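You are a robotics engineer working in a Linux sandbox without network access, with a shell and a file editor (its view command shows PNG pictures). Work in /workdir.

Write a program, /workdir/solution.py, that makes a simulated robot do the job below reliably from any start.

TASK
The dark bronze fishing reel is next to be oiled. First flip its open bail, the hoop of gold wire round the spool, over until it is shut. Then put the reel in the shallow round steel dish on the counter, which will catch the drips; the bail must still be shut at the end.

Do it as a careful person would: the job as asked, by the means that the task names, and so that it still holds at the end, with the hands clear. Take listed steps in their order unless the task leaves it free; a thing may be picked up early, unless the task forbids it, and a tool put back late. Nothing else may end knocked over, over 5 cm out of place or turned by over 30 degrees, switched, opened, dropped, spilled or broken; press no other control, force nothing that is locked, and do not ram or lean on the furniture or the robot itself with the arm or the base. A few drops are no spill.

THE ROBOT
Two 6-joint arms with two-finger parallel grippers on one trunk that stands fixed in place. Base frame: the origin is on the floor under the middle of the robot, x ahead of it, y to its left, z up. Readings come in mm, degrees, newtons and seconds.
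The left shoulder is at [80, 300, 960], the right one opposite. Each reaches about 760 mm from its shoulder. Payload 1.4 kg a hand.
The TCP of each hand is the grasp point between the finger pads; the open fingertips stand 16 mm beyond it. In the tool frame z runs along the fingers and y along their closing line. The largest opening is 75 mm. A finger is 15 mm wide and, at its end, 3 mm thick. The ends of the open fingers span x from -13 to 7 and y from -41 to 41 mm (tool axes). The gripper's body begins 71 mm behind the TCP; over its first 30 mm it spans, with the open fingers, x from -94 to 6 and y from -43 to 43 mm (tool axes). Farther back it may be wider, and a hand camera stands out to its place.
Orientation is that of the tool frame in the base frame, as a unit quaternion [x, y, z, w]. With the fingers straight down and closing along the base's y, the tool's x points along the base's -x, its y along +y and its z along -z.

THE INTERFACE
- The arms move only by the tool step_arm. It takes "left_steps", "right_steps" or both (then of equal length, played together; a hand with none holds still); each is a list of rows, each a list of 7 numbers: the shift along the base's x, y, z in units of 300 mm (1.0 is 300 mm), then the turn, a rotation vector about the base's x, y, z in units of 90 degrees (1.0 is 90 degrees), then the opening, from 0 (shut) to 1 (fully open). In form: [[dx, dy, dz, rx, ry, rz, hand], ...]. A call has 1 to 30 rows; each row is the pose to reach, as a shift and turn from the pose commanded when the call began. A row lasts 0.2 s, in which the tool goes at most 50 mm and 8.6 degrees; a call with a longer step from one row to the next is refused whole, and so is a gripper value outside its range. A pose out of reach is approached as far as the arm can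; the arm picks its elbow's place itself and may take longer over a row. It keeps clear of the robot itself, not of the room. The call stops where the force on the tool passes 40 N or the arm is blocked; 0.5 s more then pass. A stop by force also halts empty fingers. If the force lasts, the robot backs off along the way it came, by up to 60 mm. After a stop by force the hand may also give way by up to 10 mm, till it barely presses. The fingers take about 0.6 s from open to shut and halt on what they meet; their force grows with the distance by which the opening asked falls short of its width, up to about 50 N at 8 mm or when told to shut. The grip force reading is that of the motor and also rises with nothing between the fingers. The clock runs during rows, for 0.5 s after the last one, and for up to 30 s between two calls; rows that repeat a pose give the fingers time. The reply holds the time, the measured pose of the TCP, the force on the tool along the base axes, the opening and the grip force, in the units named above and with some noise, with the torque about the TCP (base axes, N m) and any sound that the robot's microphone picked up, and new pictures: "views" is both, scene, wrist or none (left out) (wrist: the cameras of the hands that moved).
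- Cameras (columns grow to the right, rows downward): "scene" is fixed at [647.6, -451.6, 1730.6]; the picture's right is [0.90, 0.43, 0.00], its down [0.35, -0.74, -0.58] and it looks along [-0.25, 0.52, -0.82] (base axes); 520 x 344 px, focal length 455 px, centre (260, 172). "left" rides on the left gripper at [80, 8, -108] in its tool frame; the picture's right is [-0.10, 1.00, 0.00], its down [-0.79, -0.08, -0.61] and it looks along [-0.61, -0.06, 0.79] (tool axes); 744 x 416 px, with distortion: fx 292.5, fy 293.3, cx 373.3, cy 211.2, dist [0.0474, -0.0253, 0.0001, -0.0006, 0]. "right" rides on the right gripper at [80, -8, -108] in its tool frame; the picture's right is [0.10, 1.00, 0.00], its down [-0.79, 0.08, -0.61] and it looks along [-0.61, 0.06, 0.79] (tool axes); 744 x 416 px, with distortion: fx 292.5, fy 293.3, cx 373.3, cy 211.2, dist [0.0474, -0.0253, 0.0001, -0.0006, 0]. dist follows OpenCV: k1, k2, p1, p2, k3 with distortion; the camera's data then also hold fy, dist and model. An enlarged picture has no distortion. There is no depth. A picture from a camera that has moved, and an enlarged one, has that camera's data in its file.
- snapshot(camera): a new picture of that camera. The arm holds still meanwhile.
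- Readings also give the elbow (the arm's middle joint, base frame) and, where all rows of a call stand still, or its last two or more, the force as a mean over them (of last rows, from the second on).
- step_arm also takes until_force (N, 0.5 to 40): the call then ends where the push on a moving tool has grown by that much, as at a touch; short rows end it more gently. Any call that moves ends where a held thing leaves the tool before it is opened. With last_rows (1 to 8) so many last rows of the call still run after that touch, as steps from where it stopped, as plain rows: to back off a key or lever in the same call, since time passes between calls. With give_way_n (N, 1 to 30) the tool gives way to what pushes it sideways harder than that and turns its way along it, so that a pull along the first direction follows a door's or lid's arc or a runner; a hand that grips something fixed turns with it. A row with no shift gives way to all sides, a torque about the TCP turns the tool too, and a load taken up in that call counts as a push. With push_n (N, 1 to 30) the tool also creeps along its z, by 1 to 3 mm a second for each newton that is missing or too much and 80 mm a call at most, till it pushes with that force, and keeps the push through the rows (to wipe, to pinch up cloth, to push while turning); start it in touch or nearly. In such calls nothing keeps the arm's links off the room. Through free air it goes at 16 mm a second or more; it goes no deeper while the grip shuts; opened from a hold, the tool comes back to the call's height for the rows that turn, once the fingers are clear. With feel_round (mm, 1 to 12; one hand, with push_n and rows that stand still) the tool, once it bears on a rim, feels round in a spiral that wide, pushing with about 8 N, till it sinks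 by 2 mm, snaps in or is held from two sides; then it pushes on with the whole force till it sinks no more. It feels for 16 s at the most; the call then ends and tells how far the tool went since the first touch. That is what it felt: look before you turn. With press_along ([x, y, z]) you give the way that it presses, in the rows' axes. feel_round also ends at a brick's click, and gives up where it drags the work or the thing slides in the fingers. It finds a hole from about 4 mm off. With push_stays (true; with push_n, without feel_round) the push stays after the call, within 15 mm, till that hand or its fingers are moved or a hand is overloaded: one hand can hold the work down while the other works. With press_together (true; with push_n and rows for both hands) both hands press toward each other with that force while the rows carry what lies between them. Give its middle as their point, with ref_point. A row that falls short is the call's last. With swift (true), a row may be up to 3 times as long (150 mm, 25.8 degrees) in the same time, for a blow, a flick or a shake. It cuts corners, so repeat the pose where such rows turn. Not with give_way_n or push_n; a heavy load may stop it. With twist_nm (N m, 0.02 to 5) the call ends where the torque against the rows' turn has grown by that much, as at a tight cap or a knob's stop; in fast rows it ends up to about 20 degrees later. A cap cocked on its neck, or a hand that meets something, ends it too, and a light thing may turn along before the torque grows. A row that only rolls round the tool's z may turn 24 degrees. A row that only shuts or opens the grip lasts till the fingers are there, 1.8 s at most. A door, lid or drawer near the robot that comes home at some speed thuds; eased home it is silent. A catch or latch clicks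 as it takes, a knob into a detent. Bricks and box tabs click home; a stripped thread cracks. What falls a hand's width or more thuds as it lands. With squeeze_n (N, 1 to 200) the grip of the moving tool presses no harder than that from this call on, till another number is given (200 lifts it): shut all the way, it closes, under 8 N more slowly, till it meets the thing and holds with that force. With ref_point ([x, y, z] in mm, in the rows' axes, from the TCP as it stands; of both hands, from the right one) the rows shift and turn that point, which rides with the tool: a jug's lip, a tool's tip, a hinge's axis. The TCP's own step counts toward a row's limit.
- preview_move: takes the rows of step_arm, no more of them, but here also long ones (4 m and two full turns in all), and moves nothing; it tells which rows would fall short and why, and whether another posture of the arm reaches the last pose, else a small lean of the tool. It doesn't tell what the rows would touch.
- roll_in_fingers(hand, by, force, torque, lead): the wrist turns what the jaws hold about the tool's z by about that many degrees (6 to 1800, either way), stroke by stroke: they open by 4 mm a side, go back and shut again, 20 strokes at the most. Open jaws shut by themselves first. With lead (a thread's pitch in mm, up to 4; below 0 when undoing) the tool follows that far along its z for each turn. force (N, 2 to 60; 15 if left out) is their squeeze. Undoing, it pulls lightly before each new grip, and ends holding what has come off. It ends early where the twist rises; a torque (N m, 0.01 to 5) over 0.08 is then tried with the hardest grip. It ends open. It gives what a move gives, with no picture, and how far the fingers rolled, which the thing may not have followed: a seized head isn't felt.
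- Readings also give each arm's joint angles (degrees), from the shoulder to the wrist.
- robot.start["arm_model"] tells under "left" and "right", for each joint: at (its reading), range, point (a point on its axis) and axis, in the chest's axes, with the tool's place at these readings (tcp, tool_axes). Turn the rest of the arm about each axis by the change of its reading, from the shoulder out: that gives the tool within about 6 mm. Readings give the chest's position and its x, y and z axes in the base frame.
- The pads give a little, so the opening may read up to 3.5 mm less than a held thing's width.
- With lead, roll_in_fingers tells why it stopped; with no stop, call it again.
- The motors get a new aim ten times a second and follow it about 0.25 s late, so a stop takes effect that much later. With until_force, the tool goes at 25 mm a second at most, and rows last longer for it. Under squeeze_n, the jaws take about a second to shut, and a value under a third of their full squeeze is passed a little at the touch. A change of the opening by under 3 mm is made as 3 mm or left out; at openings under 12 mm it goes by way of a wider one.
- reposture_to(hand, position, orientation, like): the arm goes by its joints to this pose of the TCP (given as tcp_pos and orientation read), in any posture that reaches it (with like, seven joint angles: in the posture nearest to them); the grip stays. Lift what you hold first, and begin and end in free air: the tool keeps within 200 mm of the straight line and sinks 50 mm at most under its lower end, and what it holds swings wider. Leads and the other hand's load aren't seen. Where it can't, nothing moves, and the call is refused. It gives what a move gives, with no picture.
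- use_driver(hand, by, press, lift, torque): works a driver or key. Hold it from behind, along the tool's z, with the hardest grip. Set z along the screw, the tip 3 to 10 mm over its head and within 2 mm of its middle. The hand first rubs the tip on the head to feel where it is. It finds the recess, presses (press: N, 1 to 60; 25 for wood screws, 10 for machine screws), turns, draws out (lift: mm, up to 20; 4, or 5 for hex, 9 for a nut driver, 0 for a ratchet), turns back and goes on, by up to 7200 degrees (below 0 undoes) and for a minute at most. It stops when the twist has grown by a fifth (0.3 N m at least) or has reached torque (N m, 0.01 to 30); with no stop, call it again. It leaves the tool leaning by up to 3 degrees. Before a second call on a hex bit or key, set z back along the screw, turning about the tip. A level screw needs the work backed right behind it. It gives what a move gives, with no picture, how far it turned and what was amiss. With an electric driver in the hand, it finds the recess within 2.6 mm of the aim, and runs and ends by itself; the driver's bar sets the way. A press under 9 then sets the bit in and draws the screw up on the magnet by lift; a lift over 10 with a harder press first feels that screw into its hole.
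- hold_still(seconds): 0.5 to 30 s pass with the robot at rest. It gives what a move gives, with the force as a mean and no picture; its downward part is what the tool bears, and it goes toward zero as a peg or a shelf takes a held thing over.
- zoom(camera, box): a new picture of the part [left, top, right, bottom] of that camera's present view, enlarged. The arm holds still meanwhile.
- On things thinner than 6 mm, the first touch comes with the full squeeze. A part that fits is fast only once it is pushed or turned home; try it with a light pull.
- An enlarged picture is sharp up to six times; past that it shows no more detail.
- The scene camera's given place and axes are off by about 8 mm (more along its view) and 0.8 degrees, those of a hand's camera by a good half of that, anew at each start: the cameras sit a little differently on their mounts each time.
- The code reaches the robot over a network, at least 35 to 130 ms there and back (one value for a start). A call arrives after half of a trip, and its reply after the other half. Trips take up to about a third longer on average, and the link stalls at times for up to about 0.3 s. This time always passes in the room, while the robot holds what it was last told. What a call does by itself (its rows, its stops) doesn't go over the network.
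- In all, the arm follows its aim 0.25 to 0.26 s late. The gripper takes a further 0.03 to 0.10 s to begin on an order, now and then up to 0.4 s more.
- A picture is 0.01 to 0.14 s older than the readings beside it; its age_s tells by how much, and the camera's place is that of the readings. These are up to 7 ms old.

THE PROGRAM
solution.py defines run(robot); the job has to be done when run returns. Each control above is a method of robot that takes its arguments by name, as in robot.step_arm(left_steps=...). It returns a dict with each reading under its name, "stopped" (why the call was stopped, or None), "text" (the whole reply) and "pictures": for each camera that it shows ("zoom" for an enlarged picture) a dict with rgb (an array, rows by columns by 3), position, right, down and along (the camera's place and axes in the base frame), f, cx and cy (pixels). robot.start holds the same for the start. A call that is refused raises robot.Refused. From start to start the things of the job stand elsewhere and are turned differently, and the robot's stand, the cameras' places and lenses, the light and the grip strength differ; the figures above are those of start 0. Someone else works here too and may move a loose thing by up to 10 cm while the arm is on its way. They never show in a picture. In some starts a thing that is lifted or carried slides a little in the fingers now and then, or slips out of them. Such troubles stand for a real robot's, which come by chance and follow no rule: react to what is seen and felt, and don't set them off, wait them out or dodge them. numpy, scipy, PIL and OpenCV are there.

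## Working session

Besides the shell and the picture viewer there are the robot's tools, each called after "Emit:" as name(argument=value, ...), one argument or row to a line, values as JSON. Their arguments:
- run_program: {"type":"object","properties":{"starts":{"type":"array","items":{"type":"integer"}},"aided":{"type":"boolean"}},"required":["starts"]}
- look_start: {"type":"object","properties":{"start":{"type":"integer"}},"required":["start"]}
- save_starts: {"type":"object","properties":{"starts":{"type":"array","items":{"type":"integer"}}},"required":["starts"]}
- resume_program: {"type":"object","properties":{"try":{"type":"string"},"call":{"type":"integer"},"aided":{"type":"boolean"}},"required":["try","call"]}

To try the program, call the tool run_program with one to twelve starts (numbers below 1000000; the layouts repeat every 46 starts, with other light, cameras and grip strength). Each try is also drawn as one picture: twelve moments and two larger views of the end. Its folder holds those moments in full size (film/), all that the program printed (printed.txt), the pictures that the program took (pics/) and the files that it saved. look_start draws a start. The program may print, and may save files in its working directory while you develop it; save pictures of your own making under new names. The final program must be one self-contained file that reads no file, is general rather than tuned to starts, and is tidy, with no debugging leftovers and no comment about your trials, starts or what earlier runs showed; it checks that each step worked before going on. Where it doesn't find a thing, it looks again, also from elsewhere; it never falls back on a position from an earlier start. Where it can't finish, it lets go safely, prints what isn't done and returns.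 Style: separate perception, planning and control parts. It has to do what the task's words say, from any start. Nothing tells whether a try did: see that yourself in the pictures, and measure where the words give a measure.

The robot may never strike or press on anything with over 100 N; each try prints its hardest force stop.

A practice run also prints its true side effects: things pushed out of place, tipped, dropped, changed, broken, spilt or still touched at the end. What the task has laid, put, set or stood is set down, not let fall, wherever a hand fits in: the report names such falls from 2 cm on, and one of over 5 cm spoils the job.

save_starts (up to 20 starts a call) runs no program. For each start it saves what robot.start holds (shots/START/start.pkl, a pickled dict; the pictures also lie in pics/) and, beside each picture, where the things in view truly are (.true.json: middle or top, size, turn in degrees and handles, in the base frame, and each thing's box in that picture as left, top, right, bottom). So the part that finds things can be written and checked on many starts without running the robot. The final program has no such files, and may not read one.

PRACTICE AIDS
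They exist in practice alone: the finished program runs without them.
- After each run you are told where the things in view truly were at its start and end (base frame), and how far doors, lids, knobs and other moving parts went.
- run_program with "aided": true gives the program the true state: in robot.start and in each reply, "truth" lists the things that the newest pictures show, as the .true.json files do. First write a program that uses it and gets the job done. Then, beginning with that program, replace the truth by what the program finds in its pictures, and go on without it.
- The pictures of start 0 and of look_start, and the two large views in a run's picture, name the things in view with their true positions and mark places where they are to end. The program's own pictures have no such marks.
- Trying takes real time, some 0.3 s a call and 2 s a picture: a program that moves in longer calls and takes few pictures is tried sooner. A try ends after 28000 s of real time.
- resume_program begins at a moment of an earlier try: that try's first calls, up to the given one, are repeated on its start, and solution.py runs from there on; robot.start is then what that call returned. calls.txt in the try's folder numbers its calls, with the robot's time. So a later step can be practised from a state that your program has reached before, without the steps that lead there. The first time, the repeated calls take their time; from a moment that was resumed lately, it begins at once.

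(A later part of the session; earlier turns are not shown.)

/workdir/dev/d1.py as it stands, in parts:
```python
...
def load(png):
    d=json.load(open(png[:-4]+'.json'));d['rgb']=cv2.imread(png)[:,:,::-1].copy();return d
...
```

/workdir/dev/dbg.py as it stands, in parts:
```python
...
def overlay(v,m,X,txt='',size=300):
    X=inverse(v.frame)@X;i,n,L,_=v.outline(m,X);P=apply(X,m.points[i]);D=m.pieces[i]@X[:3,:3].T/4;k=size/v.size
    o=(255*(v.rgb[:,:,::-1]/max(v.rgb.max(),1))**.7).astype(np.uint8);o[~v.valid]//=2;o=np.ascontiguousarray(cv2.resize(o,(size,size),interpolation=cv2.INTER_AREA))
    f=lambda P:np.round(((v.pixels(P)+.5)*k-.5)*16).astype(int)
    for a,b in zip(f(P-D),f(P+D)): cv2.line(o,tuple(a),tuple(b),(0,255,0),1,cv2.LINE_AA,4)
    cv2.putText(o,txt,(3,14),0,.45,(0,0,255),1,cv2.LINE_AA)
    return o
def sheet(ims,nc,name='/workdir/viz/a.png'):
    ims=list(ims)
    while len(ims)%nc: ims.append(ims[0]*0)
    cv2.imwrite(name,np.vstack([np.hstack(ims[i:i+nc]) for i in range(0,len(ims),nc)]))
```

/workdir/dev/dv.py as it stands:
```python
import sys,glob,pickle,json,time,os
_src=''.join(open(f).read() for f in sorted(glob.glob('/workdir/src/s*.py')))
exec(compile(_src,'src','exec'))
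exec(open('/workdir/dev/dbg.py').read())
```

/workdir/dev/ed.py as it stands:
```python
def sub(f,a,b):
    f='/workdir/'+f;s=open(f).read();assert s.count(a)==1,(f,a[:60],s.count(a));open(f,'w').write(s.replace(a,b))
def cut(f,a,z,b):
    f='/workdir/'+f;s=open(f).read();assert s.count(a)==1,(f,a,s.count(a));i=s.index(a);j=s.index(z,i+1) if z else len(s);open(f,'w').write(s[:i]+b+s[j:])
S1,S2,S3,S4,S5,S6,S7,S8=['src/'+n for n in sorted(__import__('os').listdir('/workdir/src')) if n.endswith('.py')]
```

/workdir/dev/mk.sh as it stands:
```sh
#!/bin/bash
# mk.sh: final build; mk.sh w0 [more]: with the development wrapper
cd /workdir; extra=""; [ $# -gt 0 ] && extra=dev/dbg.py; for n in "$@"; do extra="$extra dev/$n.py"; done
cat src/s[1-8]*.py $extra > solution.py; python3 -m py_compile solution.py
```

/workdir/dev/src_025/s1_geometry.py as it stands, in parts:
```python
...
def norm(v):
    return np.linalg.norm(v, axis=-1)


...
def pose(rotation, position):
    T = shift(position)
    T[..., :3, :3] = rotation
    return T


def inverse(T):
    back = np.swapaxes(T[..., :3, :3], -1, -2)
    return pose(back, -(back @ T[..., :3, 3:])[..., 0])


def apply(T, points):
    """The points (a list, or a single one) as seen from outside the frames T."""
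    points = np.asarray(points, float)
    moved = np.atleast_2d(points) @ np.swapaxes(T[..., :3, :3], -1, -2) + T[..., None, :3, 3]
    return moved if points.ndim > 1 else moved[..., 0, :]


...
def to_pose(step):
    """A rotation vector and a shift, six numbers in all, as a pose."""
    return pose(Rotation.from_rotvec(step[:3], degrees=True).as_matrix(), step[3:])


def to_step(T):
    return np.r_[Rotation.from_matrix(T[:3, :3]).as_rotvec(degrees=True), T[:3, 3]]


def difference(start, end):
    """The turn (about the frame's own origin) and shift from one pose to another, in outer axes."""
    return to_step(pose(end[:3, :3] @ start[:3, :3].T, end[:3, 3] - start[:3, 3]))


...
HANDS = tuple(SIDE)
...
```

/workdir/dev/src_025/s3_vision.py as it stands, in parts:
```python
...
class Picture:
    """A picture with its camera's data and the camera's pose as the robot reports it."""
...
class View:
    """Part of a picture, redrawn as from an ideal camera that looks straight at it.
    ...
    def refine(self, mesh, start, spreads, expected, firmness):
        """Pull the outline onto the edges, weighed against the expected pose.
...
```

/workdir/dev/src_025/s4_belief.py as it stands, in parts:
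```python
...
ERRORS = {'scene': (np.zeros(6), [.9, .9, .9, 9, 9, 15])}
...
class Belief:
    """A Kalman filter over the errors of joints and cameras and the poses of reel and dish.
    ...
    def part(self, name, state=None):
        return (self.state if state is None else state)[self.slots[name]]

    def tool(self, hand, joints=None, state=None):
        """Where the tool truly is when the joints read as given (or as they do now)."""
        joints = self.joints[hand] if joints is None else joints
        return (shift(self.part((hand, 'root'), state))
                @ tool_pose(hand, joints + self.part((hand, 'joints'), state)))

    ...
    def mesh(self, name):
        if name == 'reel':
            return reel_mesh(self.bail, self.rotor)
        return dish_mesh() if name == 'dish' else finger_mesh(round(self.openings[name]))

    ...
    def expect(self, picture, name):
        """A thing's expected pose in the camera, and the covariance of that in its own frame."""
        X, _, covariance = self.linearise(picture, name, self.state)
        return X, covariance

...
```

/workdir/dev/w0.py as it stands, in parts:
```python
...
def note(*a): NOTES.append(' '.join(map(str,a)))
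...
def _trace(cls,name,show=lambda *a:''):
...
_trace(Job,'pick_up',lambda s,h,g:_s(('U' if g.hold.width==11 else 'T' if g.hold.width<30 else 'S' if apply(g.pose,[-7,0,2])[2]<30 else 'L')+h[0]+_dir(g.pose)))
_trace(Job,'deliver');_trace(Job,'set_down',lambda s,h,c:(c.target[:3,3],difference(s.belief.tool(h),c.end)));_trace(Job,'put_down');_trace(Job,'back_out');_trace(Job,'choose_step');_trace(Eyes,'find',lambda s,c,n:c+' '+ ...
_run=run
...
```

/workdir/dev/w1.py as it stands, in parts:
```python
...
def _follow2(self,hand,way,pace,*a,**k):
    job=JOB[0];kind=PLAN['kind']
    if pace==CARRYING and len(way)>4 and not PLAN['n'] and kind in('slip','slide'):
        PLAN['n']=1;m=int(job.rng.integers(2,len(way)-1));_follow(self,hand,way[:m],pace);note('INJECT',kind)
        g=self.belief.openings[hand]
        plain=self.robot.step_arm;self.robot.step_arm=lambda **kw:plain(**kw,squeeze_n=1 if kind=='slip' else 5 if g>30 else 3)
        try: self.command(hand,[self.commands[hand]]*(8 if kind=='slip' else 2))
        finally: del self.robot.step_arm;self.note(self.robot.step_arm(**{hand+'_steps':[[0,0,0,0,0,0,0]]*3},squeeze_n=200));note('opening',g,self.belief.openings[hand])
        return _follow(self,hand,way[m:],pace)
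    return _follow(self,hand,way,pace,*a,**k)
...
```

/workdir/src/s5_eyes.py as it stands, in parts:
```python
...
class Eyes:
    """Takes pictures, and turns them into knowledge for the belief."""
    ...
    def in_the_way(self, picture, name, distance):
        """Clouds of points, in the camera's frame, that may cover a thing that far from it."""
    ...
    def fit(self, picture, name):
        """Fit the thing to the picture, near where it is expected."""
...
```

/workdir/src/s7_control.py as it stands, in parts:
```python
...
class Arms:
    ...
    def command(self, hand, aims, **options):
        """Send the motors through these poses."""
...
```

```bash
cd /workdir; echo "KINDS=['slide']" > dev/k2.py; python3 - <<'EOF'
exec(open('dev/ed.py').read())
cut('dev/w1.py',"        plain=self.robot.step_arm","        finally:","""        try: self.command(hand,[self.commands[hand]]*(8 if kind=='slip' else 2),squeeze_n=1 if kind=='slip' else 5 if g>30 else 3)
""")
sub('dev/w1.py',"        finally: del self.robot.step_arm;self.note(","        finally: self.note(")
sub('dev/w0.py',"_trace(Job,'put_down');","_trace(Job,'put_down');_trace(Arms,'set_grip',lambda s,*a:(a,s.belief.tool(a[0])[:3,3]));")
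EOF
dev/mk.sh w0 k2 w1
```

```text
(no output)
```

Emit:
run_program(
  starts=[246,205,206,219,221,237],
)

```text
start 246: the program ran to its end; ended at 267 s after 114 calls; force stops 0; side effects: none; picture: runs/027_start246/film.png
truly, at the start (base frame, mm): bronze reel bail middle [651.0, -13.0, 986.0], turned to 118.0 degrees (shut 0.0, open 118.0); bronze reel middle [618.0, 53.0, 949.0], turned 161.0 degrees; parts dish middle [557.0, -179.0, 911.0], turned 105.0 degrees; bronze reel rotor middle [618.0, 13.0, 960.0], turned to -2.8 degrees (shut 0.0, open 360.0); bronze reel anti-reverse switch middle [595.0, -9.0, 944.0], turned to -22.0 degrees (shut -22.0, open 22.0); bronze reel spool middle [635.0, 12.0, 980.0], turned 161.0 degrees
truly, at the end (base frame, mm): bronze reel bail middle [577.0, -172.0, 1006.0], turned to -0.0 degrees (shut 0.0, open 118.0); bronze reel middle [530.0, -176.0, 951.0], turned -109.0 degrees; parts dish middle [557.0, -179.0, 911.0], turned 105.0 degrees; bronze reel spool middle [568.0, -156.0, 982.0], turned -109.0 degrees; bronze reel drag knob middle [567.0, -136.0, 1003.0], turned -109.0 degrees; bronze reel rotor middle [569.0, -173.0, 963.0], turned to 11.8 degrees (shut 0.0, open 360.0)
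truly, parts that move: bronze reel bail turns from 0 (shut) to 118 (open) degrees: 118 at the start, -0 to 118 on the way, -0 at the end; bronze reel rotor turns from 0 (shut) to 360 (open) degrees: -2.8 at the start, -3.6 to 14.5 on the way, 11.8 at the end; bronze reel anti-reverse switch turns from -22 (shut) to 22 (open) degrees: -22 at the start, -22 to -22 on the way, -22 at the end; small silver reel rotor turns from 0 (shut) to 360 (open) degrees: -0 at the start, -0 to -0 on the way, -0 at the end; small silver reel bail turns from 0 (shut) to 118 (open) degrees: -0 at the start, -0 to -0 on the way, -0 at the end; small silver reel crank turns from 0 (shut) to 360 (open) degrees: -0 at the start, -0 to -0 on the way, -0 at the end; bronze reel crank turns from 0 (shut) to 360 (open) degrees: -0.5 at the start, -0.7 to 2.8 on the way, 2.3 at the end; small silver reel grip turns from 0 (shut) to 360 (open) degrees: 0 at the start, 0 to 0 on the way, 0 at the end
Setback: the reel has slipped
Done: the bail is shut and the reel lies in the dish.
[slide] Tl(132,15) Fl(50,9) Ll(74,27) calls 114 t 266 cpu 113 fails 3

start 205: the program ran to its end; ended at 248 s after 117 calls; force stops 0; side effects: none; picture: runs/027_start205/film.png
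truly, at the start (base frame, mm): bronze reel bail middle [675.0, 175.0, 987.0], turned to 118.0 degrees (shut 0.0, open 118.0); bronze reel middle [633.0, 235.0, 949.0], turned 169.0 degrees; parts dish middle [524.0, -103.0, 911.0], turned -140.0 degrees; bronze reel anti-reverse switch middle [619.0, 171.0, 944.0], turned to -22.0 degrees (shut -22.0, open 22.0); bronze reel rotor middle [639.0, 196.0, 960.0], turned to -2.4 degrees (shut 0.0, open 360.0); bronze reel spool middle [655.0, 198.0, 980.0], turned 169.0 degrees; bronze reel drag knob middle [674.0, 199.0, 1002.0], turned 169.0 degrees; bronze reel crank middle [661.0, 190.0, 917.0], turned to -0.5 degrees (shut 0.0, open 360.0); bronze reel grip middle [715.0, 180.0, 917.0], turned to 2.1 degrees (shut 0.0, open 360.0)
truly, at the end (base frame, mm): bronze reel bail middle [544.0, -101.0, 1006.0], turned to -0.0 degrees (shut 0.0, open 118.0); bronze reel middle [500.0, -85.0, 951.0], turned -132.0 degrees; parts dish middle [524.0, -103.0, 911.0], turned -140.0 degrees
truly, parts that move: bronze reel bail turns from 0 (shut) to 118 (open) degrees: 118 at the start, -0 to 118 on the way, -0 at the end; bronze reel anti-reverse switch turns from -22 (shut) to 22 (open) degrees: -22 at the start, -22 to -22 on the way, -22 at the end; bronze reel rotor turns from 0 (shut) to 360 (open) degrees: -2.4 at the start, -3.5 to 17.3 on the way, 13.9 at the end; bronze reel crank turns from 0 (shut) to 360 (open) degrees: -0.5 at the start, -0.7 to 3.3 on the way, 2.7 at the end; bronze reel grip turns from 0 (shut) to 360 (open) degrees: 2.1 at the start, -34.5 to 2.2 on the way, -20.3 at the end; medium silver reel rotor turns from 0 (shut) to 360 (open) degrees: -0 at the start, -0 to -0 on the way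, -0 at the end; medium silver reel bail turns from 0 (shut) to 118 (open) degrees: -0 at the start, -0 to -0 on the way, -0 at the end; large silver reel bail turns from 0 (shut) to 118 (open) degrees: -0 at the start, -0 to -0 on the way, -0 at the end
Done: the bail is shut and the reel lies in the dish.
[slide] Tl(132,15) Fl(48,7) Ll(55,31) calls 117 t 247 cpu 96 fails 1

start 206: the program ran to its end; ended at 420 s after 198 calls; force stops 0; side effects: none; picture: runs/027_start206/film.png
truly, at the start (base frame, mm): bronze reel bail middle [671.0, 65.0, 987.0], turned to 118.0 degrees (shut 0.0, open 118.0); bronze reel middle [685.0, 136.0, 949.0], turned 123.0 degrees; parts dish middle [637.0, -170.0, 911.0], turned -90.0 degrees; bronze reel rotor middle [661.0, 105.0, 960.0], turned to -1.9 degrees (shut 0.0, open 360.0); bronze reel crank middle [673.0, 85.0, 917.0], turned to -0.4 degrees (shut 0.0, open 360.0); bronze reel spool middle [674.0, 95.0, 980.0], turned 123.0 degrees; bronze reel drag knob middle [688.0, 82.0, 1002.0], turned 123.0 degrees; bronze reel grip middle [703.0, 39.0, 917.0], turned to 2.0 degrees (shut 0.0, open 360.0)
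truly, at the end (base frame, mm): bronze reel bail middle [619.0, -154.0, 1006.0], turned to -0.0 degrees (shut 0.0, open 118.0); bronze reel middle [644.0, -192.0, 951.0], turned 11.0 degrees; parts dish middle [638.0, -169.0, 911.0], turned -90.0 degrees; bronze reel drag knob middle [592.0, -180.0, 1003.0], turned 11.0 degrees
truly, parts that move: bronze reel bail turns from 0 (shut) to 118 (open) degrees: 118 at the start, -0 to 118 on the way, -0 at the end; bronze reel rotor turns from 0 (shut) to 360 (open) degrees: -1.9 at the start, -3.4 to 15.9 on the way, 13.9 at the end; bronze reel crank turns from 0 (shut) to 360 (open) degrees: -0.4 at the start, -0.7 to 3.1 on the way, 2.7 at the end; bronze reel grip turns from 0 (shut) to 360 (open) degrees: 2 at the start, -301.5 to 25.2 on the way, -294 at the end; bronze reel anti-reverse switch turns from -22 (shut) to 22 (open) degrees: -22 at the start, -22 to -22 on the way, -22 at the end; medium silver reel rotor turns from 0 (shut) to 360 (open) degrees: -0 at the start, -0 to -0 on the way, -0 at the end; small silver reel rotor turns from 0 (shut) to 360 (open) degrees: -0 at the start, -0 to -0 on the way, -0 at the end; small silver reel crank turns from 0 (shut) to 360 (open) degrees: -0 at the start, -0 to -0 on the way, -0 at the end
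Setback: no place was found to which the reel can be carried
Done: the bail is shut and the reel lies in the dish.
[slide] Tl(179,17) Sr(-116,20) Sl(-116,20) Fr(-38,11) Lr(-71,24) calls 198 t 419 cpu 167 fails 1

start 219: the program ran to its end; ended at 250 s after 119 calls; force stops 0; side effects: none; picture: runs/027_start219/film.png
truly, at the start (base frame, mm): bronze reel bail middle [659.0, 165.0, 986.0], turned to 118.0 degrees (shut 0.0, open 118.0); bronze reel middle [657.0, 237.0, 949.0], turned 136.0 degrees; parts dish middle [398.0, -127.0, 911.0], turned -29.0 degrees; bronze reel anti-reverse switch middle [610.0, 192.0, 944.0], turned to -22.0 degrees (shut -22.0, open 22.0); bronze reel rotor middle [641.0, 202.0, 960.0], turned to -2.8 degrees (shut 0.0, open 360.0); bronze reel spool middle [655.0, 194.0, 980.0], turned 136.0 degrees; bronze reel drag knob middle [671.0, 186.0, 1002.0], turned 136.0 degrees; bronze reel crank middle [656.0, 185.0, 917.0], turned to -0.5 degrees (shut 0.0, open 360.0); bronze reel grip middle [696.0, 147.0, 917.0], turned to 2.4 degrees (shut 0.0, open 360.0)
truly, at the end (base frame, mm): bronze reel bail middle [382.0, -147.0, 1005.0], turned to -0.0 degrees (shut 0.0, open 118.0); bronze reel middle [422.0, -120.0, 951.0], turned 100.0 degrees; parts dish middle [400.0, -126.0, 911.0], turned -29.0 degrees; bronze reel drag knob middle [410.0, -173.0, 1003.0], turned 100.0 degrees; bronze reel spool middle [399.0, -156.0, 982.0], turned 100.0 degrees; bronze reel grip middle [402.0, -217.0, 917.0], turned to -1087.8 degrees (shut 0.0, open 360.0); bronze reel rotor middle [390.0, -141.0, 963.0], turned to 8.3 degrees (shut 0.0, open 360.0); bronze reel anti-reverse switch middle [358.0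, -133.0, 950.0], turned to -22.0 degrees (shut -22.0, open 22.0); bronze reel crank middle [390.0, -163.0, 920.0], turned to 1.6 degrees (shut 0.0, open 360.0)
truly, parts that move: bronze reel bail turns from 0 (shut) to 118 (open) degrees: 118 at the start, -0 to 118 on the way, -0 at the end; bronze reel anti-reverse switch turns from -22 (shut) to 22 (open) degrees: -22 at the start, -22 to -22 on the way, -22 at the end; bronze reel rotor turns from 0 (shut) to 360 (open) degrees: -2.8 at the start, -3.5 to 10.9 on the way, 8.3 at the end; bronze reel crank turns from 0 (shut) to 360 (open) degrees: -0.5 at the start, -0.7 to 2.1 on the way, 1.6 at the end; bronze reel grip turns from 0 (shut) to 360 (open) degrees: 2.4 at the start, -1096.3 to 5.5 on the way, -1087.8 at the end; small silver reel rotor turns from 0 (shut) to 360 (open) degrees: -0 at the start, -0 to -0 on the way, -0 at the end; small silver reel bail turns from 0 (shut) to 118 (open) degrees: -0 at the start, -0 to -0 on the way, -0 at the end; small silver reel crank turns from 0 (shut) to 360 (open) degrees: -0 at the start, -0 to -0 on the way, -0 at the end
Done: the bail is shut and the reel lies in the dish.
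[slide] Tl(179,17) Fr(-48,17) Lr(-64,40) calls 119 t 248 cpu 98 fails 1

start 221: the program ran to its end; ended at 273 s after 132 calls; force stops 0; side effects: none; picture: runs/027_start221/film.png
truly, at the start (base frame, mm): bronze reel bail middle [658.0, 128.0, 987.0], turned to 118.0 degrees (shut 0.0, open 118.0); bronze reel middle [680.0, 197.0, 949.0], turned 117.0 degrees; parts dish middle [701.0, -225.0, 911.0], turned 155.0 degrees; bronze reel rotor middle [653.0, 169.0, 960.0], turned to -1.7 degrees (shut 0.0, open 360.0); bronze reel crank middle [662.0, 148.0, 917.0], turned to -0.3 degrees (shut 0.0, open 360.0); bronze reel spool middle [664.0, 157.0, 980.0], turned 117.0 degrees; bronze reel drag knob middle [677.0, 144.0, 1002.0], turned 117.0 degrees; bronze reel grip middle [688.0, 99.0, 917.0], turned to 1.9 degrees (shut 0.0, open 360.0)
truly, at the end (base frame, mm): bronze reel bail middle [683.0, -229.0, 1006.0], turned to -0.0 degrees (shut 0.0, open 118.0); bronze reel middle [725.0, -227.0, 951.0], turned 71.0 degrees; parts dish middle [700.0, -223.0, 911.0], turned 156.0 degrees
truly, parts that move: bronze reel bail turns from 0 (shut) to 118 (open) degrees: 118 at the start, -0 to 118 on the way, -0 at the end; bronze reel rotor turns from 0 (shut) to 360 (open) degrees: -1.7 at the start, -2.7 to 25.7 on the way, 22.1 at the end; bronze reel crank turns from 0 (shut) to 360 (open) degrees: -0.3 at the start, -0.5 to 4.9 on the way, 4.2 at the end; bronze reel grip turns from 0 (shut) to 360 (open) degrees: 1.9 at the start, -489.9 to 4 on the way, -478 at the end; small silver reel rotor turns from 0 (shut) to 360 (open) degrees: -0 at the start, -0 to -0 on the way, -0 at the end; small silver reel crank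 turns from 0 (shut) to 360 (open) degrees: -0 at the start, -0 to -0 on the way, -0 at the end; small silver reel bail turns from 0 (shut) to 118 (open) degrees: -0 at the start, -0 to -0 on the way, -0 at the end; small silver reel grip turns from 0 (shut) to 360 (open) degrees: 0 at the start, 0 to 0 on the way, 0 at the end
Done: the bail is shut and the reel lies in the dish.
[slide] Tl(-164,15) Fr(-43,14) Lr(-78,30) calls 132 t 272 cpu 113 fails 11

start 237: the program ran to its end; ended at 291 s after 132 calls; force stops 0; side effects: none; picture: runs/027_start237/film.png
truly, at the start (base frame, mm): bronze reel bail middle [620.0, 174.0, 987.0], turned to 118.0 degrees (shut 0.0, open 118.0); bronze reel middle [556.0, 209.0, 949.0], turned -164.0 degrees; parts dish middle [434.0, -278.0, 911.0], turned 171.0 degrees; bronze reel rotor middle [579.0, 177.0, 960.0], turned to -1.8 degrees (shut 0.0, open 360.0); bronze reel spool middle [593.0, 185.0, 980.0], turned -164.0 degrees; bronze reel drag knob middle [608.0, 195.0, 1002.0], turned -164.0 degrees; bronze reel crank middle [601.0, 182.0, 917.0], turned to -0.3 degrees (shut 0.0, open 360.0); bronze reel grip middle [654.0, 197.0, 917.0], turned to 1.9 degrees (shut 0.0, open 360.0)
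truly, at the end (base frame, mm): bronze reel bail middle [447.0, -271.0, 1006.0], turned to -0.0 degrees (shut 0.0, open 118.0); bronze reel middle [402.0, -266.0, 951.0], turned -119.0 degrees; parts dish middle [434.0, -278.0, 911.0], turned 171.0 degrees; bronze reel drag knob middle [445.0, -233.0, 1003.0], turned -119.0 degrees; bronze reel spool middle [443.0, -253.0, 982.0], turned -119.0 degrees; bronze reel rotor middle [441.0, -270.0, 963.0], turned to 15.6 degrees (shut 0.0, open 360.0); bronze reel anti-reverse switch middle [460.0, -297.0, 950.0], turned to -22.0 degrees (shut -22.0, open 22.0); bronze reel crank middle [455.0, -253.0, 920.0], turned to 3.0 degrees (shut 0.0, open 360.0); bronze reel grip middle [480.0, -205.0, 917.0], turned to -24.1 degrees (shut 0.0, open 360.0)
truly, parts that move: bronze reel bail turns from 0 (shut) to 118 (open) degrees: 118 at the start, -0 to 118 on the way, -0 at the end; bronze reel rotor turns from 0 (shut) to 360 (open) degrees: -1.8 at the start, -2.5 to 15.6 on the way, 15.6 at the end; bronze reel crank turns from 0 (shut) to 360 (open) degrees: -0.3 at the start, -0.5 to 3 on the way, 3 at the end; bronze reel grip turns from 0 (shut) to 360 (open) degrees: 1.9 at the start, -61.6 to 181.5 on the way, -24.1 at the end; small silver reel rotor turns from 0 (shut) to 360 (open) degrees: -0 at the start, -0 to -0 on the way, -0 at the end; medium silver reel rotor turns from 0 (shut) to 360 (open) degrees: -0 at the start, -0 to -0 on the way, -0 at the end; small silver reel bail turns from 0 (shut) to 118 (open) degrees: -0 at the start, -0 to -0 on the way, -0 at the end; small silver reel crank turns from 0 (shut) to 360 (open) degrees: -0 at the start, -0 to -0 on the way, -0 at the end
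Done: the bail is shut and the reel lies in the dish.
[slide] Tr(163,18) Fl(19,2) Lr(74,27) calls 132 t 290 cpu 125 fails 3
```

```bash
cd /workdir; for s in 246 205 206 219 221 237; do echo == $s; awk '/INJECT/{p=1} p{print} /choose_step/{if(p)exit}' runs/027_start$s/notes.txt | cut -c1-140; done; grep FAIL -B1 -A1 runs/027_start221/notes.txt | cut -c1-120 | tail -32
```

```text
== 246
INJECT slide
opening 11.7 12.1
   #6 c37 left reel 0.09 658 FAIL  d [0. 0. 0. 0. 0. 0.] 
   #7 c38 left reel 0.10 636 FAIL  d [0. 0. 0. 0. 0. 0.] 
   #8 c39 scene reel 0.30 1130 FAIL  d [0. 0. 0. 0. 0. 0.] 
c39 t86 put_down 
c40 t100 set_grip (('left', 0, 9), array([491. , -21.2, 970.5]))
c44 t105 set_grip (('left', 30.0), array([489.6, -20.4, 934.8]))
SETBACK the reel has slipped
c45 t106 back_out 
c45 t106 set_grip (('left', 30.0), array([490. , -19.9, 934.4]))
c47 t110 survey 
c50 t120 set_grip (('left', 75.0), array([ 282. ,  404. , 1217.4]))
   #10 c52 scene reel 0.60 1034 ok bail 118 11 d [  1.2   1.1 -11.3  -5.   -8.4  -4.1] 
   #11 c53 scene dish 0.56 716 ok  d [-0.  -0.1  0.  -0.5  0.2  0. ] 
c53 t121 choose_step 
== 205
INJECT slide
opening 11.8 12.0
   #6 c36 left reel 0.21 686 FAIL  d [0. 0. 0. 0. 0. 0.] 
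   #8 c37 left reel 0.64 662 ok bail 118 19 d [-11.4   7.7   5.2   4.4   9.6  -6.4] 
   #9 c41 left reel 0.64 670 ok bail 118 19 d [ 0.5 -0.1 -0.1 -0.2 -0.1  0.1] 
c41 t116 set_down (array([562.6, 100. , 957. ]), array([ -0.3,  -0. ,  -0.4,   1.3,  -0.2, -58.6]))
c47 t125 set_grip (('left', 0, 9), array([505.4, 113.7, 958.3]))
c52 t130 set_grip (('left', 30.0), array([502.5, 113.3, 930.6]))
c53 t131 back_out 
c53 t131 set_grip (('left', 30.0), array([502.6, 113.4, 930.8]))
c55 t134 survey 
c57 t141 set_grip (('left', 75.0), array([ 280.9,  403.9, 1217.8]))
   #10 c59 scene reel 0.61 1079 ok bail 118 19 d [ 1.1  0.8 -0.5  0.  -0.4  0. ] 
   #11 c60 scene dish 0.60 686 ok  d [ 0.1  0.  -0.  -0.9 -0.4  0. ] 
c60 t142 choose_step 
== 206
INJECT slide
opening 12.2 12.2
   #7 c35 left reel 0.11 808 FAIL  d [0. 0. 0. 0. 0. 0.] 
   #8 c36 left reel 0.47 689 ok  d [ 19.4  10.4  14.5  14.1 -13.1 -13. ] 
   #9 c40 left reel 0.49 694 ok  d [ 0.3 -0.2  0.2  0.1 -0.2 -0.2] 
c40 t93 put_down 
c41 t99 set_grip (('left', 0, 9), array([ 708.4,   37.9, 1007.5]))
c47 t110 set_grip (('left', 30.0), array([718. ,  50.5, 946.9]))
SETBACK no place was found to which the reel can be carried
c50 t114 back_out 
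c50 t114 set_grip (('left', 30.0), array([710.6,  37.3, 934.2]))
c52 t117 survey 
c55 t126 set_grip (('left', 75.0), array([ 280.8,  404.8, 1214.4]))
   #11 c57 scene reel 0.66 1148 ok bail 118 8 d [ -0.5  -3.1   0.3 -29.2  20.3  -2.4] 
   #12 c58 scene dish 0.61 701 ok  d [ 0.  -0.  -0.  -0.3 -0.3  0. ] 
c58 t127 choose_step 
== 219
INJECT slide
opening 11.7 12.0
   #6 c38 left reel 0.21 832 FAIL  d [0. 0. 0. 0. 0. 0.] 
   #7 c39 left reel 0.47 718 ok  d [ 18.3  -1.5  11.3   4.3 -16.  -10.6] 
   #8 c43 left reel 0.48 737 ok  d [ 0.  -0.1  0.2 -0.1 -0.3 -0.3] 
c43 t98 set_down (array([472.,  50., 957.]), array([ -0.1,  -0.6,   0.4,   0.6,  -0.4, -63.7]))
c49 t107 set_grip (('left', 0, 9), array([516.8,  68.4, 971. ]))
c55 t113 set_grip (('left', 30.0), array([516.9,  69.5, 938.8]))
c57 t115 back_out 
c57 t115 set_grip (('left', 30.0), array([517.1,  68.4, 937.2]))
c59 t119 survey 
c61 t126 set_grip (('left', 75.0), array([ 281.8,  402.2, 1217.9]))
   #10 c63 scene reel 0.69 1265 ok bail 118 12 d [ 0.  -0.1 10.1  4.  -3.1 -0.8] 
   #11 c64 scene dish 0.57 694 ok  d [ 0.1 -0.  -0.  -0.8 -0.3  0. ] 
c64 t127 choose_step 
== 221
INJECT slide
opening 12.2 12.2
   #14 c43 left reel 0.15 756 FAIL  d [0. 0. 0. 0. 0. 0.] 
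   #15 c44 left reel 0.50 547 ok  d [ 21.6  -6.4  13.    1.4 -18.  -13. ] 
   #16 c48 left reel 0.49 531 ok  d [ 4.8 -1.3  1.8  0.5 -3.1 -2.9] 
c48 t113 set_down (array([571.4,  50. , 957. ]), array([ -0.2,   0.6,   0.2,   0.6,   2.1, -83. ]))
c54 t121 set_grip (('left', 0, 9), array([619.5,  53.7, 988. ]))
c60 t128 set_grip (('left', 30.0), array([618.3,  56.2, 933.3]))
c61 t129 back_out 
c61 t129 set_grip (('left', 30.0), array([618.6,  56.5, 933.3]))
c63 t132 survey 
c66 t142 set_grip (('left', 75.0), array([ 280.4,  405.2, 1213.5]))
   #18 c68 scene reel 0.70 1161 ok bail 118 22 d [ 0.4  0.3  0.9  2.1  6.6 -0.6] 
   #19 c69 scene dish 0.60 687 ok  d [ 0.  -0.   0.   0.1 -0.2  0. ] 
c69 t143 choose_step 
== 237
INJECT slide
opening 11.8 11.8
   #6 c40 right reel 0.13 591 FAIL  d [0. 0. 0. 0. 0. 0.] 
   #7 c41 right reel 0.48 607 ok  d [-20.5   2.7  11.8  -5.2  18.8 -12.2] 
   #8 c45 right reel 0.11 583 FAIL  d [0. 0. 0. 0. 0. 0.] 
   #10 c46 right reel 0.69 469 ok bail 118 9 d [-36.6  -7.8  10.8 -10.7  14.7 -22. ] 
   #12 c50 right reel 0.72 468 ok bail 118 13 d [-0.1 -0.2  0.2 -0.3 -0.3 -0.8] 
c50 t133 set_down (array([450., -50., 957.]), array([   0.3,   -0.4,    0.3,    0.1,    0.3, -118. ]))
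c56 t157 set_grip (('right', 0, 9), array([ 391.9,  -70.8, 1017.3]))
c62 t168 set_grip (('right', 30.0), array([381.6, -69.3, 934.1]))
c64 t170 back_out 
c64 t170 set_grip (('right', 30.0), array([388.7, -69.9, 932.6]))
c66 t173 survey 
c68 t180 set_grip (('right', 75.0), array([ 282.3, -402.7, 1217.5]))
   #13 c70 scene reel 0.64 1089 ok bail 118 13 d [ -0.4  -0.4 -13.9 -11.   -3.    0.4] 
   #14 c71 scene dish 0.56 704 ok  d [0.  0.  0.  0.1 0.  0. ] 
c71 t182 choose_step 
c11 t13 inspect left reel
   #2 c14 left left 0.53 255 FAIL  d  
   #3 c15 left reel 0.40 827 FAIL  d [0. 0. 0. 0. 0. 0.] 
c15 t50 find left reel
   #4 c16 left left 0.53 255 FAIL  d  
   #5 c17 left reel 0.41 772 FAIL  d [0. 0. 0. 0. 0. 0.] 
   #6 c19 left left 0.54 259 FAIL  d  
   #7 c20 left reel 0.42 792 FAIL  d [0. 0. 0. 0. 0. 0.] 
   #8 c21 left left 0.55 259 FAIL  d  
   #9 c22 left reel 0.22 954 FAIL  d [0. 0. 0. 0. 0. 0.] 
   #10 c23 scene reel 0.68 471 ok bail 118 0 d [ 0.1 -0.  -0.1 -0.1 -0.2  0. ] 
--
c33 t78 deliver 
   #12 c35 left reel 0.35 703 FAIL  d [0. 0. 0. 0. 0. 0.] 
   #13 c36 left reel 0.47 707 ok  d [ 2.7  1.2 -0.  -1.3 -4.9 -0.9] 
--
opening 12.2 12.2
   #14 c43 left reel 0.15 756 FAIL  d [0. 0. 0. 0. 0. 0.] 
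   #15 c44 left reel 0.50 547 ok  d [ 21.6  -6.4  13.    1.4 -18.  -13. ] 
--
   #30 c110 right reel 0.62 896 ok  d [ 0.   1.4  0.7  0.1 -0.5 -1. ] 
   #31 c114 right dish 0.11 118 FAIL  d [0. 0. 0. 0. 0. 0.] 
   #32 c115 scene dish 0.62 517 ok  d [ 0.  -0.   0.   0.1  0.1 -0. ] 
```

View /workdir/runs/027_start221/fits0.png

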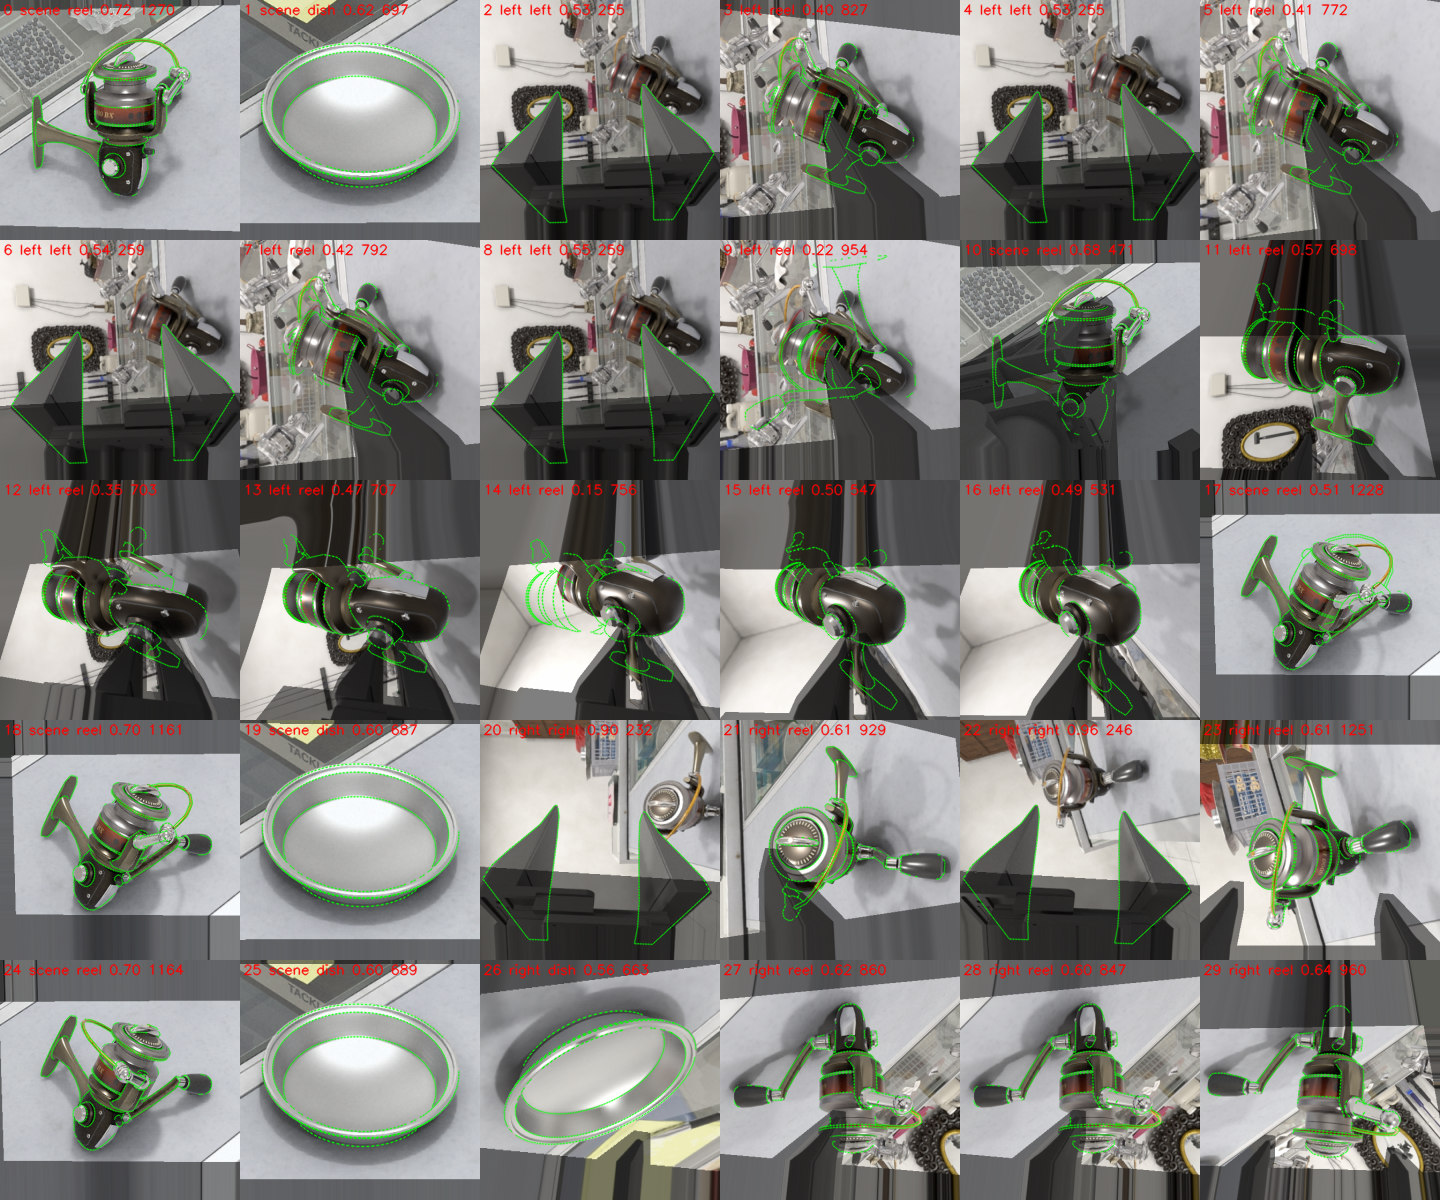

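```bash
cd /workdir; python3 - <<'EOF'
import glob,re,numpy as np,collections
rows=[]
for d in sorted(glob.glob('/workdir/runs/02[2-7]*/notes.txt')):
    q=collections.defaultdict(list)
    for l in open(d):
        m=re.match(r'\s+#\d+ c\d+ (\w+) (\w+) ([\d.]+) (\d+) (\w+)',l)
        if m and float(m[3])>.3: q[m[1],'f' if m[2]==m[1] else m[2]].append(float(m[3]))
    for c in('left','right','scene'):
        if q[c,'reel']: rows.append((np.median(q[c,'reel']),d.split('/')[-2],c,min(q[c,'reel']),np.median(q[c,'f'] or [np.nan]),np.median(q[c,'dish'] or [np.nan])))
for r in sorted(rows)[:16]: print('%.2f %s %s min %.2f fingers %.2f dish %.2f'%r)
print(len(rows));print(np.percentile([r[4] for r in rows if r[4]==r[4]],[0,5,25,50,75,100]))
EOF
ls runs/027_start221/pics | head -20
```

```text
0.32 022_start113 right min 0.31 fingers 0.80 dish nan
0.33 022_start113 scene min 0.31 fingers nan dish 0.59
0.44 027_start221 left min 0.35 fingers 0.54 dish nan
0.51 027_start219 left min 0.47 fingers 0.75 dish nan
0.52 024_start129 left min 0.49 fingers 0.64 dish nan
0.53 027_start206 left min 0.47 fingers 0.70 dish nan
0.53 024_start118 left min 0.49 fingers 0.76 dish nan
0.54 025_start165 left min 0.47 fingers 0.75 dish nan
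0.56 024_start119 left min 0.39 fingers 0.76 dish nan
0.56 024_start113 left min 0.52 fingers 0.67 dish nan
0.58 022_start114 left min 0.49 fingers 0.71 dish nan
0.58 025_start172 scene min 0.57 fingers nan dish 0.68
0.58 024_start127 left min 0.53 fingers 0.67 dish nan
0.58 025_start160 left min 0.50 fingers 0.81 dish nan
0.59 022_start106 right min 0.54 fingers 0.71 dish 0.43
0.59 024_start114 left min 0.45 fingers 0.80 dish nan
125
[0.535 0.67  0.75  0.79  0.835 0.94 ]
000_left.json
000_left.png
000_right.json
000_right.png
000_scene.json
000_scene.png
009_scene.json
009_scene.png
010_zoom.json
010_zoom.png
012_scene.json
012_scene.png
013_zoom.json
013_zoom.png
014_scene.json
014_scene.png
018_left.json
018_left.png
019_zoom.json
019_zoom.png
```

```bash
cd /workdir; cat > /tmp/g.py <<'EOF'
exec(open('/workdir/dev/dv.py').read())
LOG=pickle.load(open('/workdir/runs/027_start221/log.pkl','rb'));ims=[]
def eyes(k):
    cam,data,name,bd,_=LOG[k];b=Belief();b.__dict__.update(copy.deepcopy(bd));e=Eyes.__new__(Eyes);e.belief=b;return e,Picture(cam,data),name
for k in (2,3,11,13):
    e,p,name=eyes(k);X,cov=e.belief.expect(p,name);fit,v=e.fit(p,name);m=e.belief.mesh(name)
    print(k,'sd',np.sqrt(np.diag(cov)),'q %.2f'%fit.quality,'d',difference(X,fit.pose),X[:3,3]);ims.append(overlay(v,m,fit.pose,str(k),420))
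    rng=np.random.default_rng(0);best=fit
    for t in range(25):
        s=best.pose@to_pose(rng.normal(0,[2,2,2,3,3,3]))
        for scale, spreads in ((1., (3, 3, 2, 2, 1.5, 1.5)), (.5, (2.5, 2, 1.5, 1.2))):
            v2=View(p,apply(s,m.centre),m.radius,scale,e.in_the_way(p,name,norm(X[:3,3])));f=v2.refine(m,s,spreads,X,np.linalg.inv(cov*9));s=f.pose
        if f.quality>best.quality: best,v=f,v2
    st=to_step(inverse(X)@best.pose)
    print('   best %.2f'%best.quality,difference(X,best.pose),'maha',np.sqrt(st@np.linalg.inv(cov)@st));ims.append(overlay(v,m,best.pose,'best',420))
sheet(ims,4)
EOF
OMP_NUM_THREADS=1 python3 /tmp/g.py; head -14 runs/027_start221/notes.txt | cut -c1-130; sed -n 14,30p runs/027_start221/notes.txt | cut -c1-130
```

```text
2 sd [0.6 0.6 0.6 4.2 3.2 4.8] q 0.53 d [ 0.   0.   0.  -1.3 -2.   3.6] [ -0.   -2.4 134.4]
   best 0.56 [-0.1  0.3 -0.2 -1.5 -2.1  4.1] maha 1.316646590170727
3 sd [ 1.8  3.4  2.8 17.  13.5 14.9] q 0.40 d [ 0.7 -3.1  5.3 -7.3 -1.   9.3] [ 75.  -24.2 217.3]
   best 0.61 [-1.2 -7.1  7.9 -6.5 -5.9  7.9] maha 3.5554176024161785
11 sd [ 1.9  3.3  2.8 16.2 13.1 13.5] q 0.57 d [ -0.8  -6.6   8.4   9.6 -16.1  -2.2] [-27.6 -61.7 142.1]
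   best 0.58 [ -1.2  -6.4   8.7   9.6 -16.   -2.5] maha 3.5742369043415674
13 sd [12.4 12.4 12.8  8.4 13.1 11.6] q 0.47 d [ 0.2  1.   2.8 -0.6 -5.4 -2.8] [-32.  -26.4  97.4]
   best 0.48 [ 0.2  0.9  2.7 -0.6 -5.4 -2.8] maha 0.845363035229809
c0 t0 survey 
c6 t13 find scene reel
   #0 c8 scene reel 0.72 1270 ok bail 118 0 d [ 0.1 -0.2 -1.4 -9.9  2.3  0.1] 
c8 t13 find scene dish
   #1 c10 scene dish 0.62 697 ok  d [ 0.  -0.1 -0.  -5.6  4.9  0.1] 
c11 t13 choose_step 
c11 t13 inspect left reel
   #2 c14 left left 0.53 255 FAIL  d  
   #3 c15 left reel 0.40 827 FAIL  d [0. 0. 0. 0. 0. 0.] 
c15 t50 find left reel
   #4 c16 left left 0.53 255 FAIL  d  
   #5 c17 left reel 0.41 772 FAIL  d [0. 0. 0. 0. 0. 0.] 
   #6 c19 left left 0.54 259 FAIL  d  
   #7 c20 left reel 0.42 792 FAIL  d [0. 0. 0. 0. 0. 0.] 
   #7 c20 left reel 0.42 792 FAIL  d [0. 0. 0. 0. 0. 0.] 
   #8 c21 left left 0.55 259 FAIL  d  
   #9 c22 left reel 0.22 954 FAIL  d [0. 0. 0. 0. 0. 0.] 
   #10 c23 scene reel 0.68 471 ok bail 118 0 d [ 0.1 -0.  -0.1 -0.1 -0.2  0. ] 
c23 t50 pick_up Tl(-164,15)
c23 t50 set_grip (('left', 30.0), array([ 586.2,  184.5, 1046. ]))
   #11 c27 left reel 0.57 698 ok  d [ 0.4 -0.1 -0.1 -0.8 -7.8 -0.1] 
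c30 t75 set_grip (('left', 0), array([687.3, 206.5, 932.2]))
c33 t78 deliver 
   #12 c35 left reel 0.35 703 FAIL  d [0. 0. 0. 0. 0. 0.] 
   #13 c36 left reel 0.47 707 ok  d [ 2.7  1.2 -0.  -1.3 -4.9 -0.9] 
INJECT slide
opening 12.2 12.2
   #14 c43 left reel 0.15 756 FAIL  d [0. 0. 0. 0. 0. 0.] 
   #15 c44 left reel 0.50 547 ok  d [ 21.6  -6.4  13.    1.4 -18.  -13. ] 
   #16 c48 left reel 0.49 531 ok  d [ 4.8 -1.3  1.8  0.5 -3.1 -2.9] 
c48 t113 set_down (array([571.4,  50. , 957. ]), array([ -0.2,   0.6,   0.2,   0.6,   2.1, -83. ]))
```

View /workdir/viz/a.png

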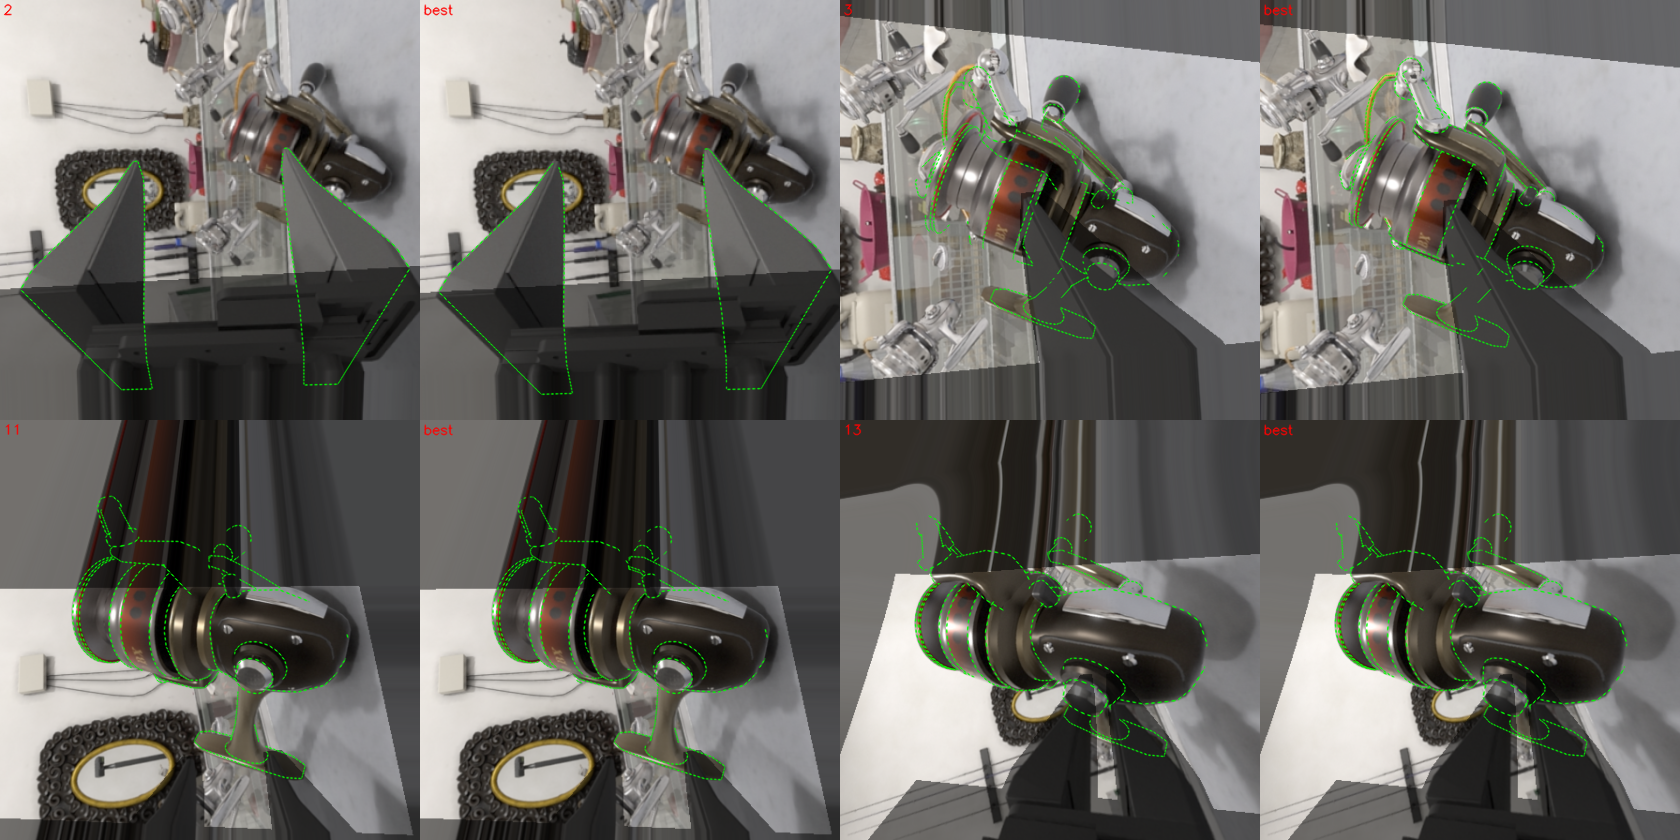

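```bash
cd /workdir; cat > /tmp/g.py <<'EOF'
exec(open('/workdir/dev/dv.py').read())
R=[]
for f in sorted(glob.glob('/workdir/runs/02[2-7]*/log.pkl')):
    LOG=pickle.load(open(f,'rb'));b=Belief();b.__dict__.update(LOG[-1][3])
    for h in HANDS:
        if sum(l[0]==h and l[2]=='reel' for l in LOG)>=2: R.append(np.r_[b.part((h,'joints')),b.part((h,'root')),b.part((h,'mount'))]);
        else: continue
        if abs((R[-1][:6]-ERRORS[h,'joints'][0])/ERRORS[h,'joints'][1]).max()>2.2: print(f.split('/')[-2],h,R[-1])
R=np.array(R);print(len(R));print(R.mean(0));print(R.std(0));print(abs(R-R.mean(0)).max(0))
EOF
OMP_NUM_THREADS=1 python3 /tmp/g.py; nproc
```

```text
022_start113 left [-1.2  1.5 -0.7  1.2 -6.6  0.2  0.4 -0.6 -0.9  0.3  0.3  0.2 -1.1  2.3  0.9]
022_start114 left [-0.1  0.5 -1.1 -5.4  0.2  1.8 -2.3  0.3  0.  -0.2 -0.   0.2 -4.4 -4.6 -8.4]
022_start99 left [-0.   0.5 -1.3 -2.7 -0.4  0.4 -0.2  0.3 -0.3  0.2  0.   0.  -0.  -2.1 -1.9]
022_start99 right [-0.1  1.1 -1.2 -3.4  0.3  4.5 -0.7 -0.3 -0.6 -0.1 -0.2  0.  -1.   3.4 -0.9]
024_start114 left [-1.5  0.2 -0.5 -5.7 -0.2  1.4 -6.2  2.1  1.3  0.1 -0.2 -0.1 -3.6 -4.3 -6.5]
024_start129 left [ 0.1  0.5 -1.   3.6  1.5 -9.  -1.6  0.5 -0.2 -0.   0.1  0.  -2.5 -1.8  3.7]
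025_start160 left [-0.5 -0.  -0.4 -5.   0.8  2.2 -6.7  1.1  0.6  0.1 -0.1 -0.   2.1  0.2  2.3]
026_start191 right [-0.7  1.4 -1.6 -4.2 -0.6  4.3 -1.4 -0.4 -1.1 -0.2  0.1  0.1  1.9 -0.3  2.1]
027_start206 left [-0.5 -0.4 -0.  -5.   0.7  2.1 -5.6  0.7  0.3 -0.1 -0.1 -0.  -0.2  2.9 -4.3]
027_start221 left [ 0.1  1.  -1.1  2.9  2.2 -9.  -0.8  0.1  0.2  0.   0.  -0.2  0.1  1.3  0.8]
027_start237 left [-0.1  0.3 -0.5 -4.9 -1.4 -1.3 -1.9  1.3  1.3  0.1  0.   0.   0.4  2.1  5.2]
027_start237 right [-0.7  1.1 -1.7 -3.5 -0.8  4.4  0.7 -0.5 -1.6 -0.3  0.2  0.2 -1.6  3.3  8.9]
72
[-0.1  0.7 -0.8  0.6  0.1  0.  -0.  -0.   0.5 -0.1 -0.  -0.   0.1  0.7  0.2]
[0.6 0.4 0.4 2.6 1.6 2.8 2.4 0.6 0.8 0.2 0.2 0.1 2.3 2.5 4.7]
[ 2.   1.   0.9  6.3  6.6  9.   6.7  2.1  2.1  0.4  0.4  0.4  6.6  5.3 10.7]
2
```

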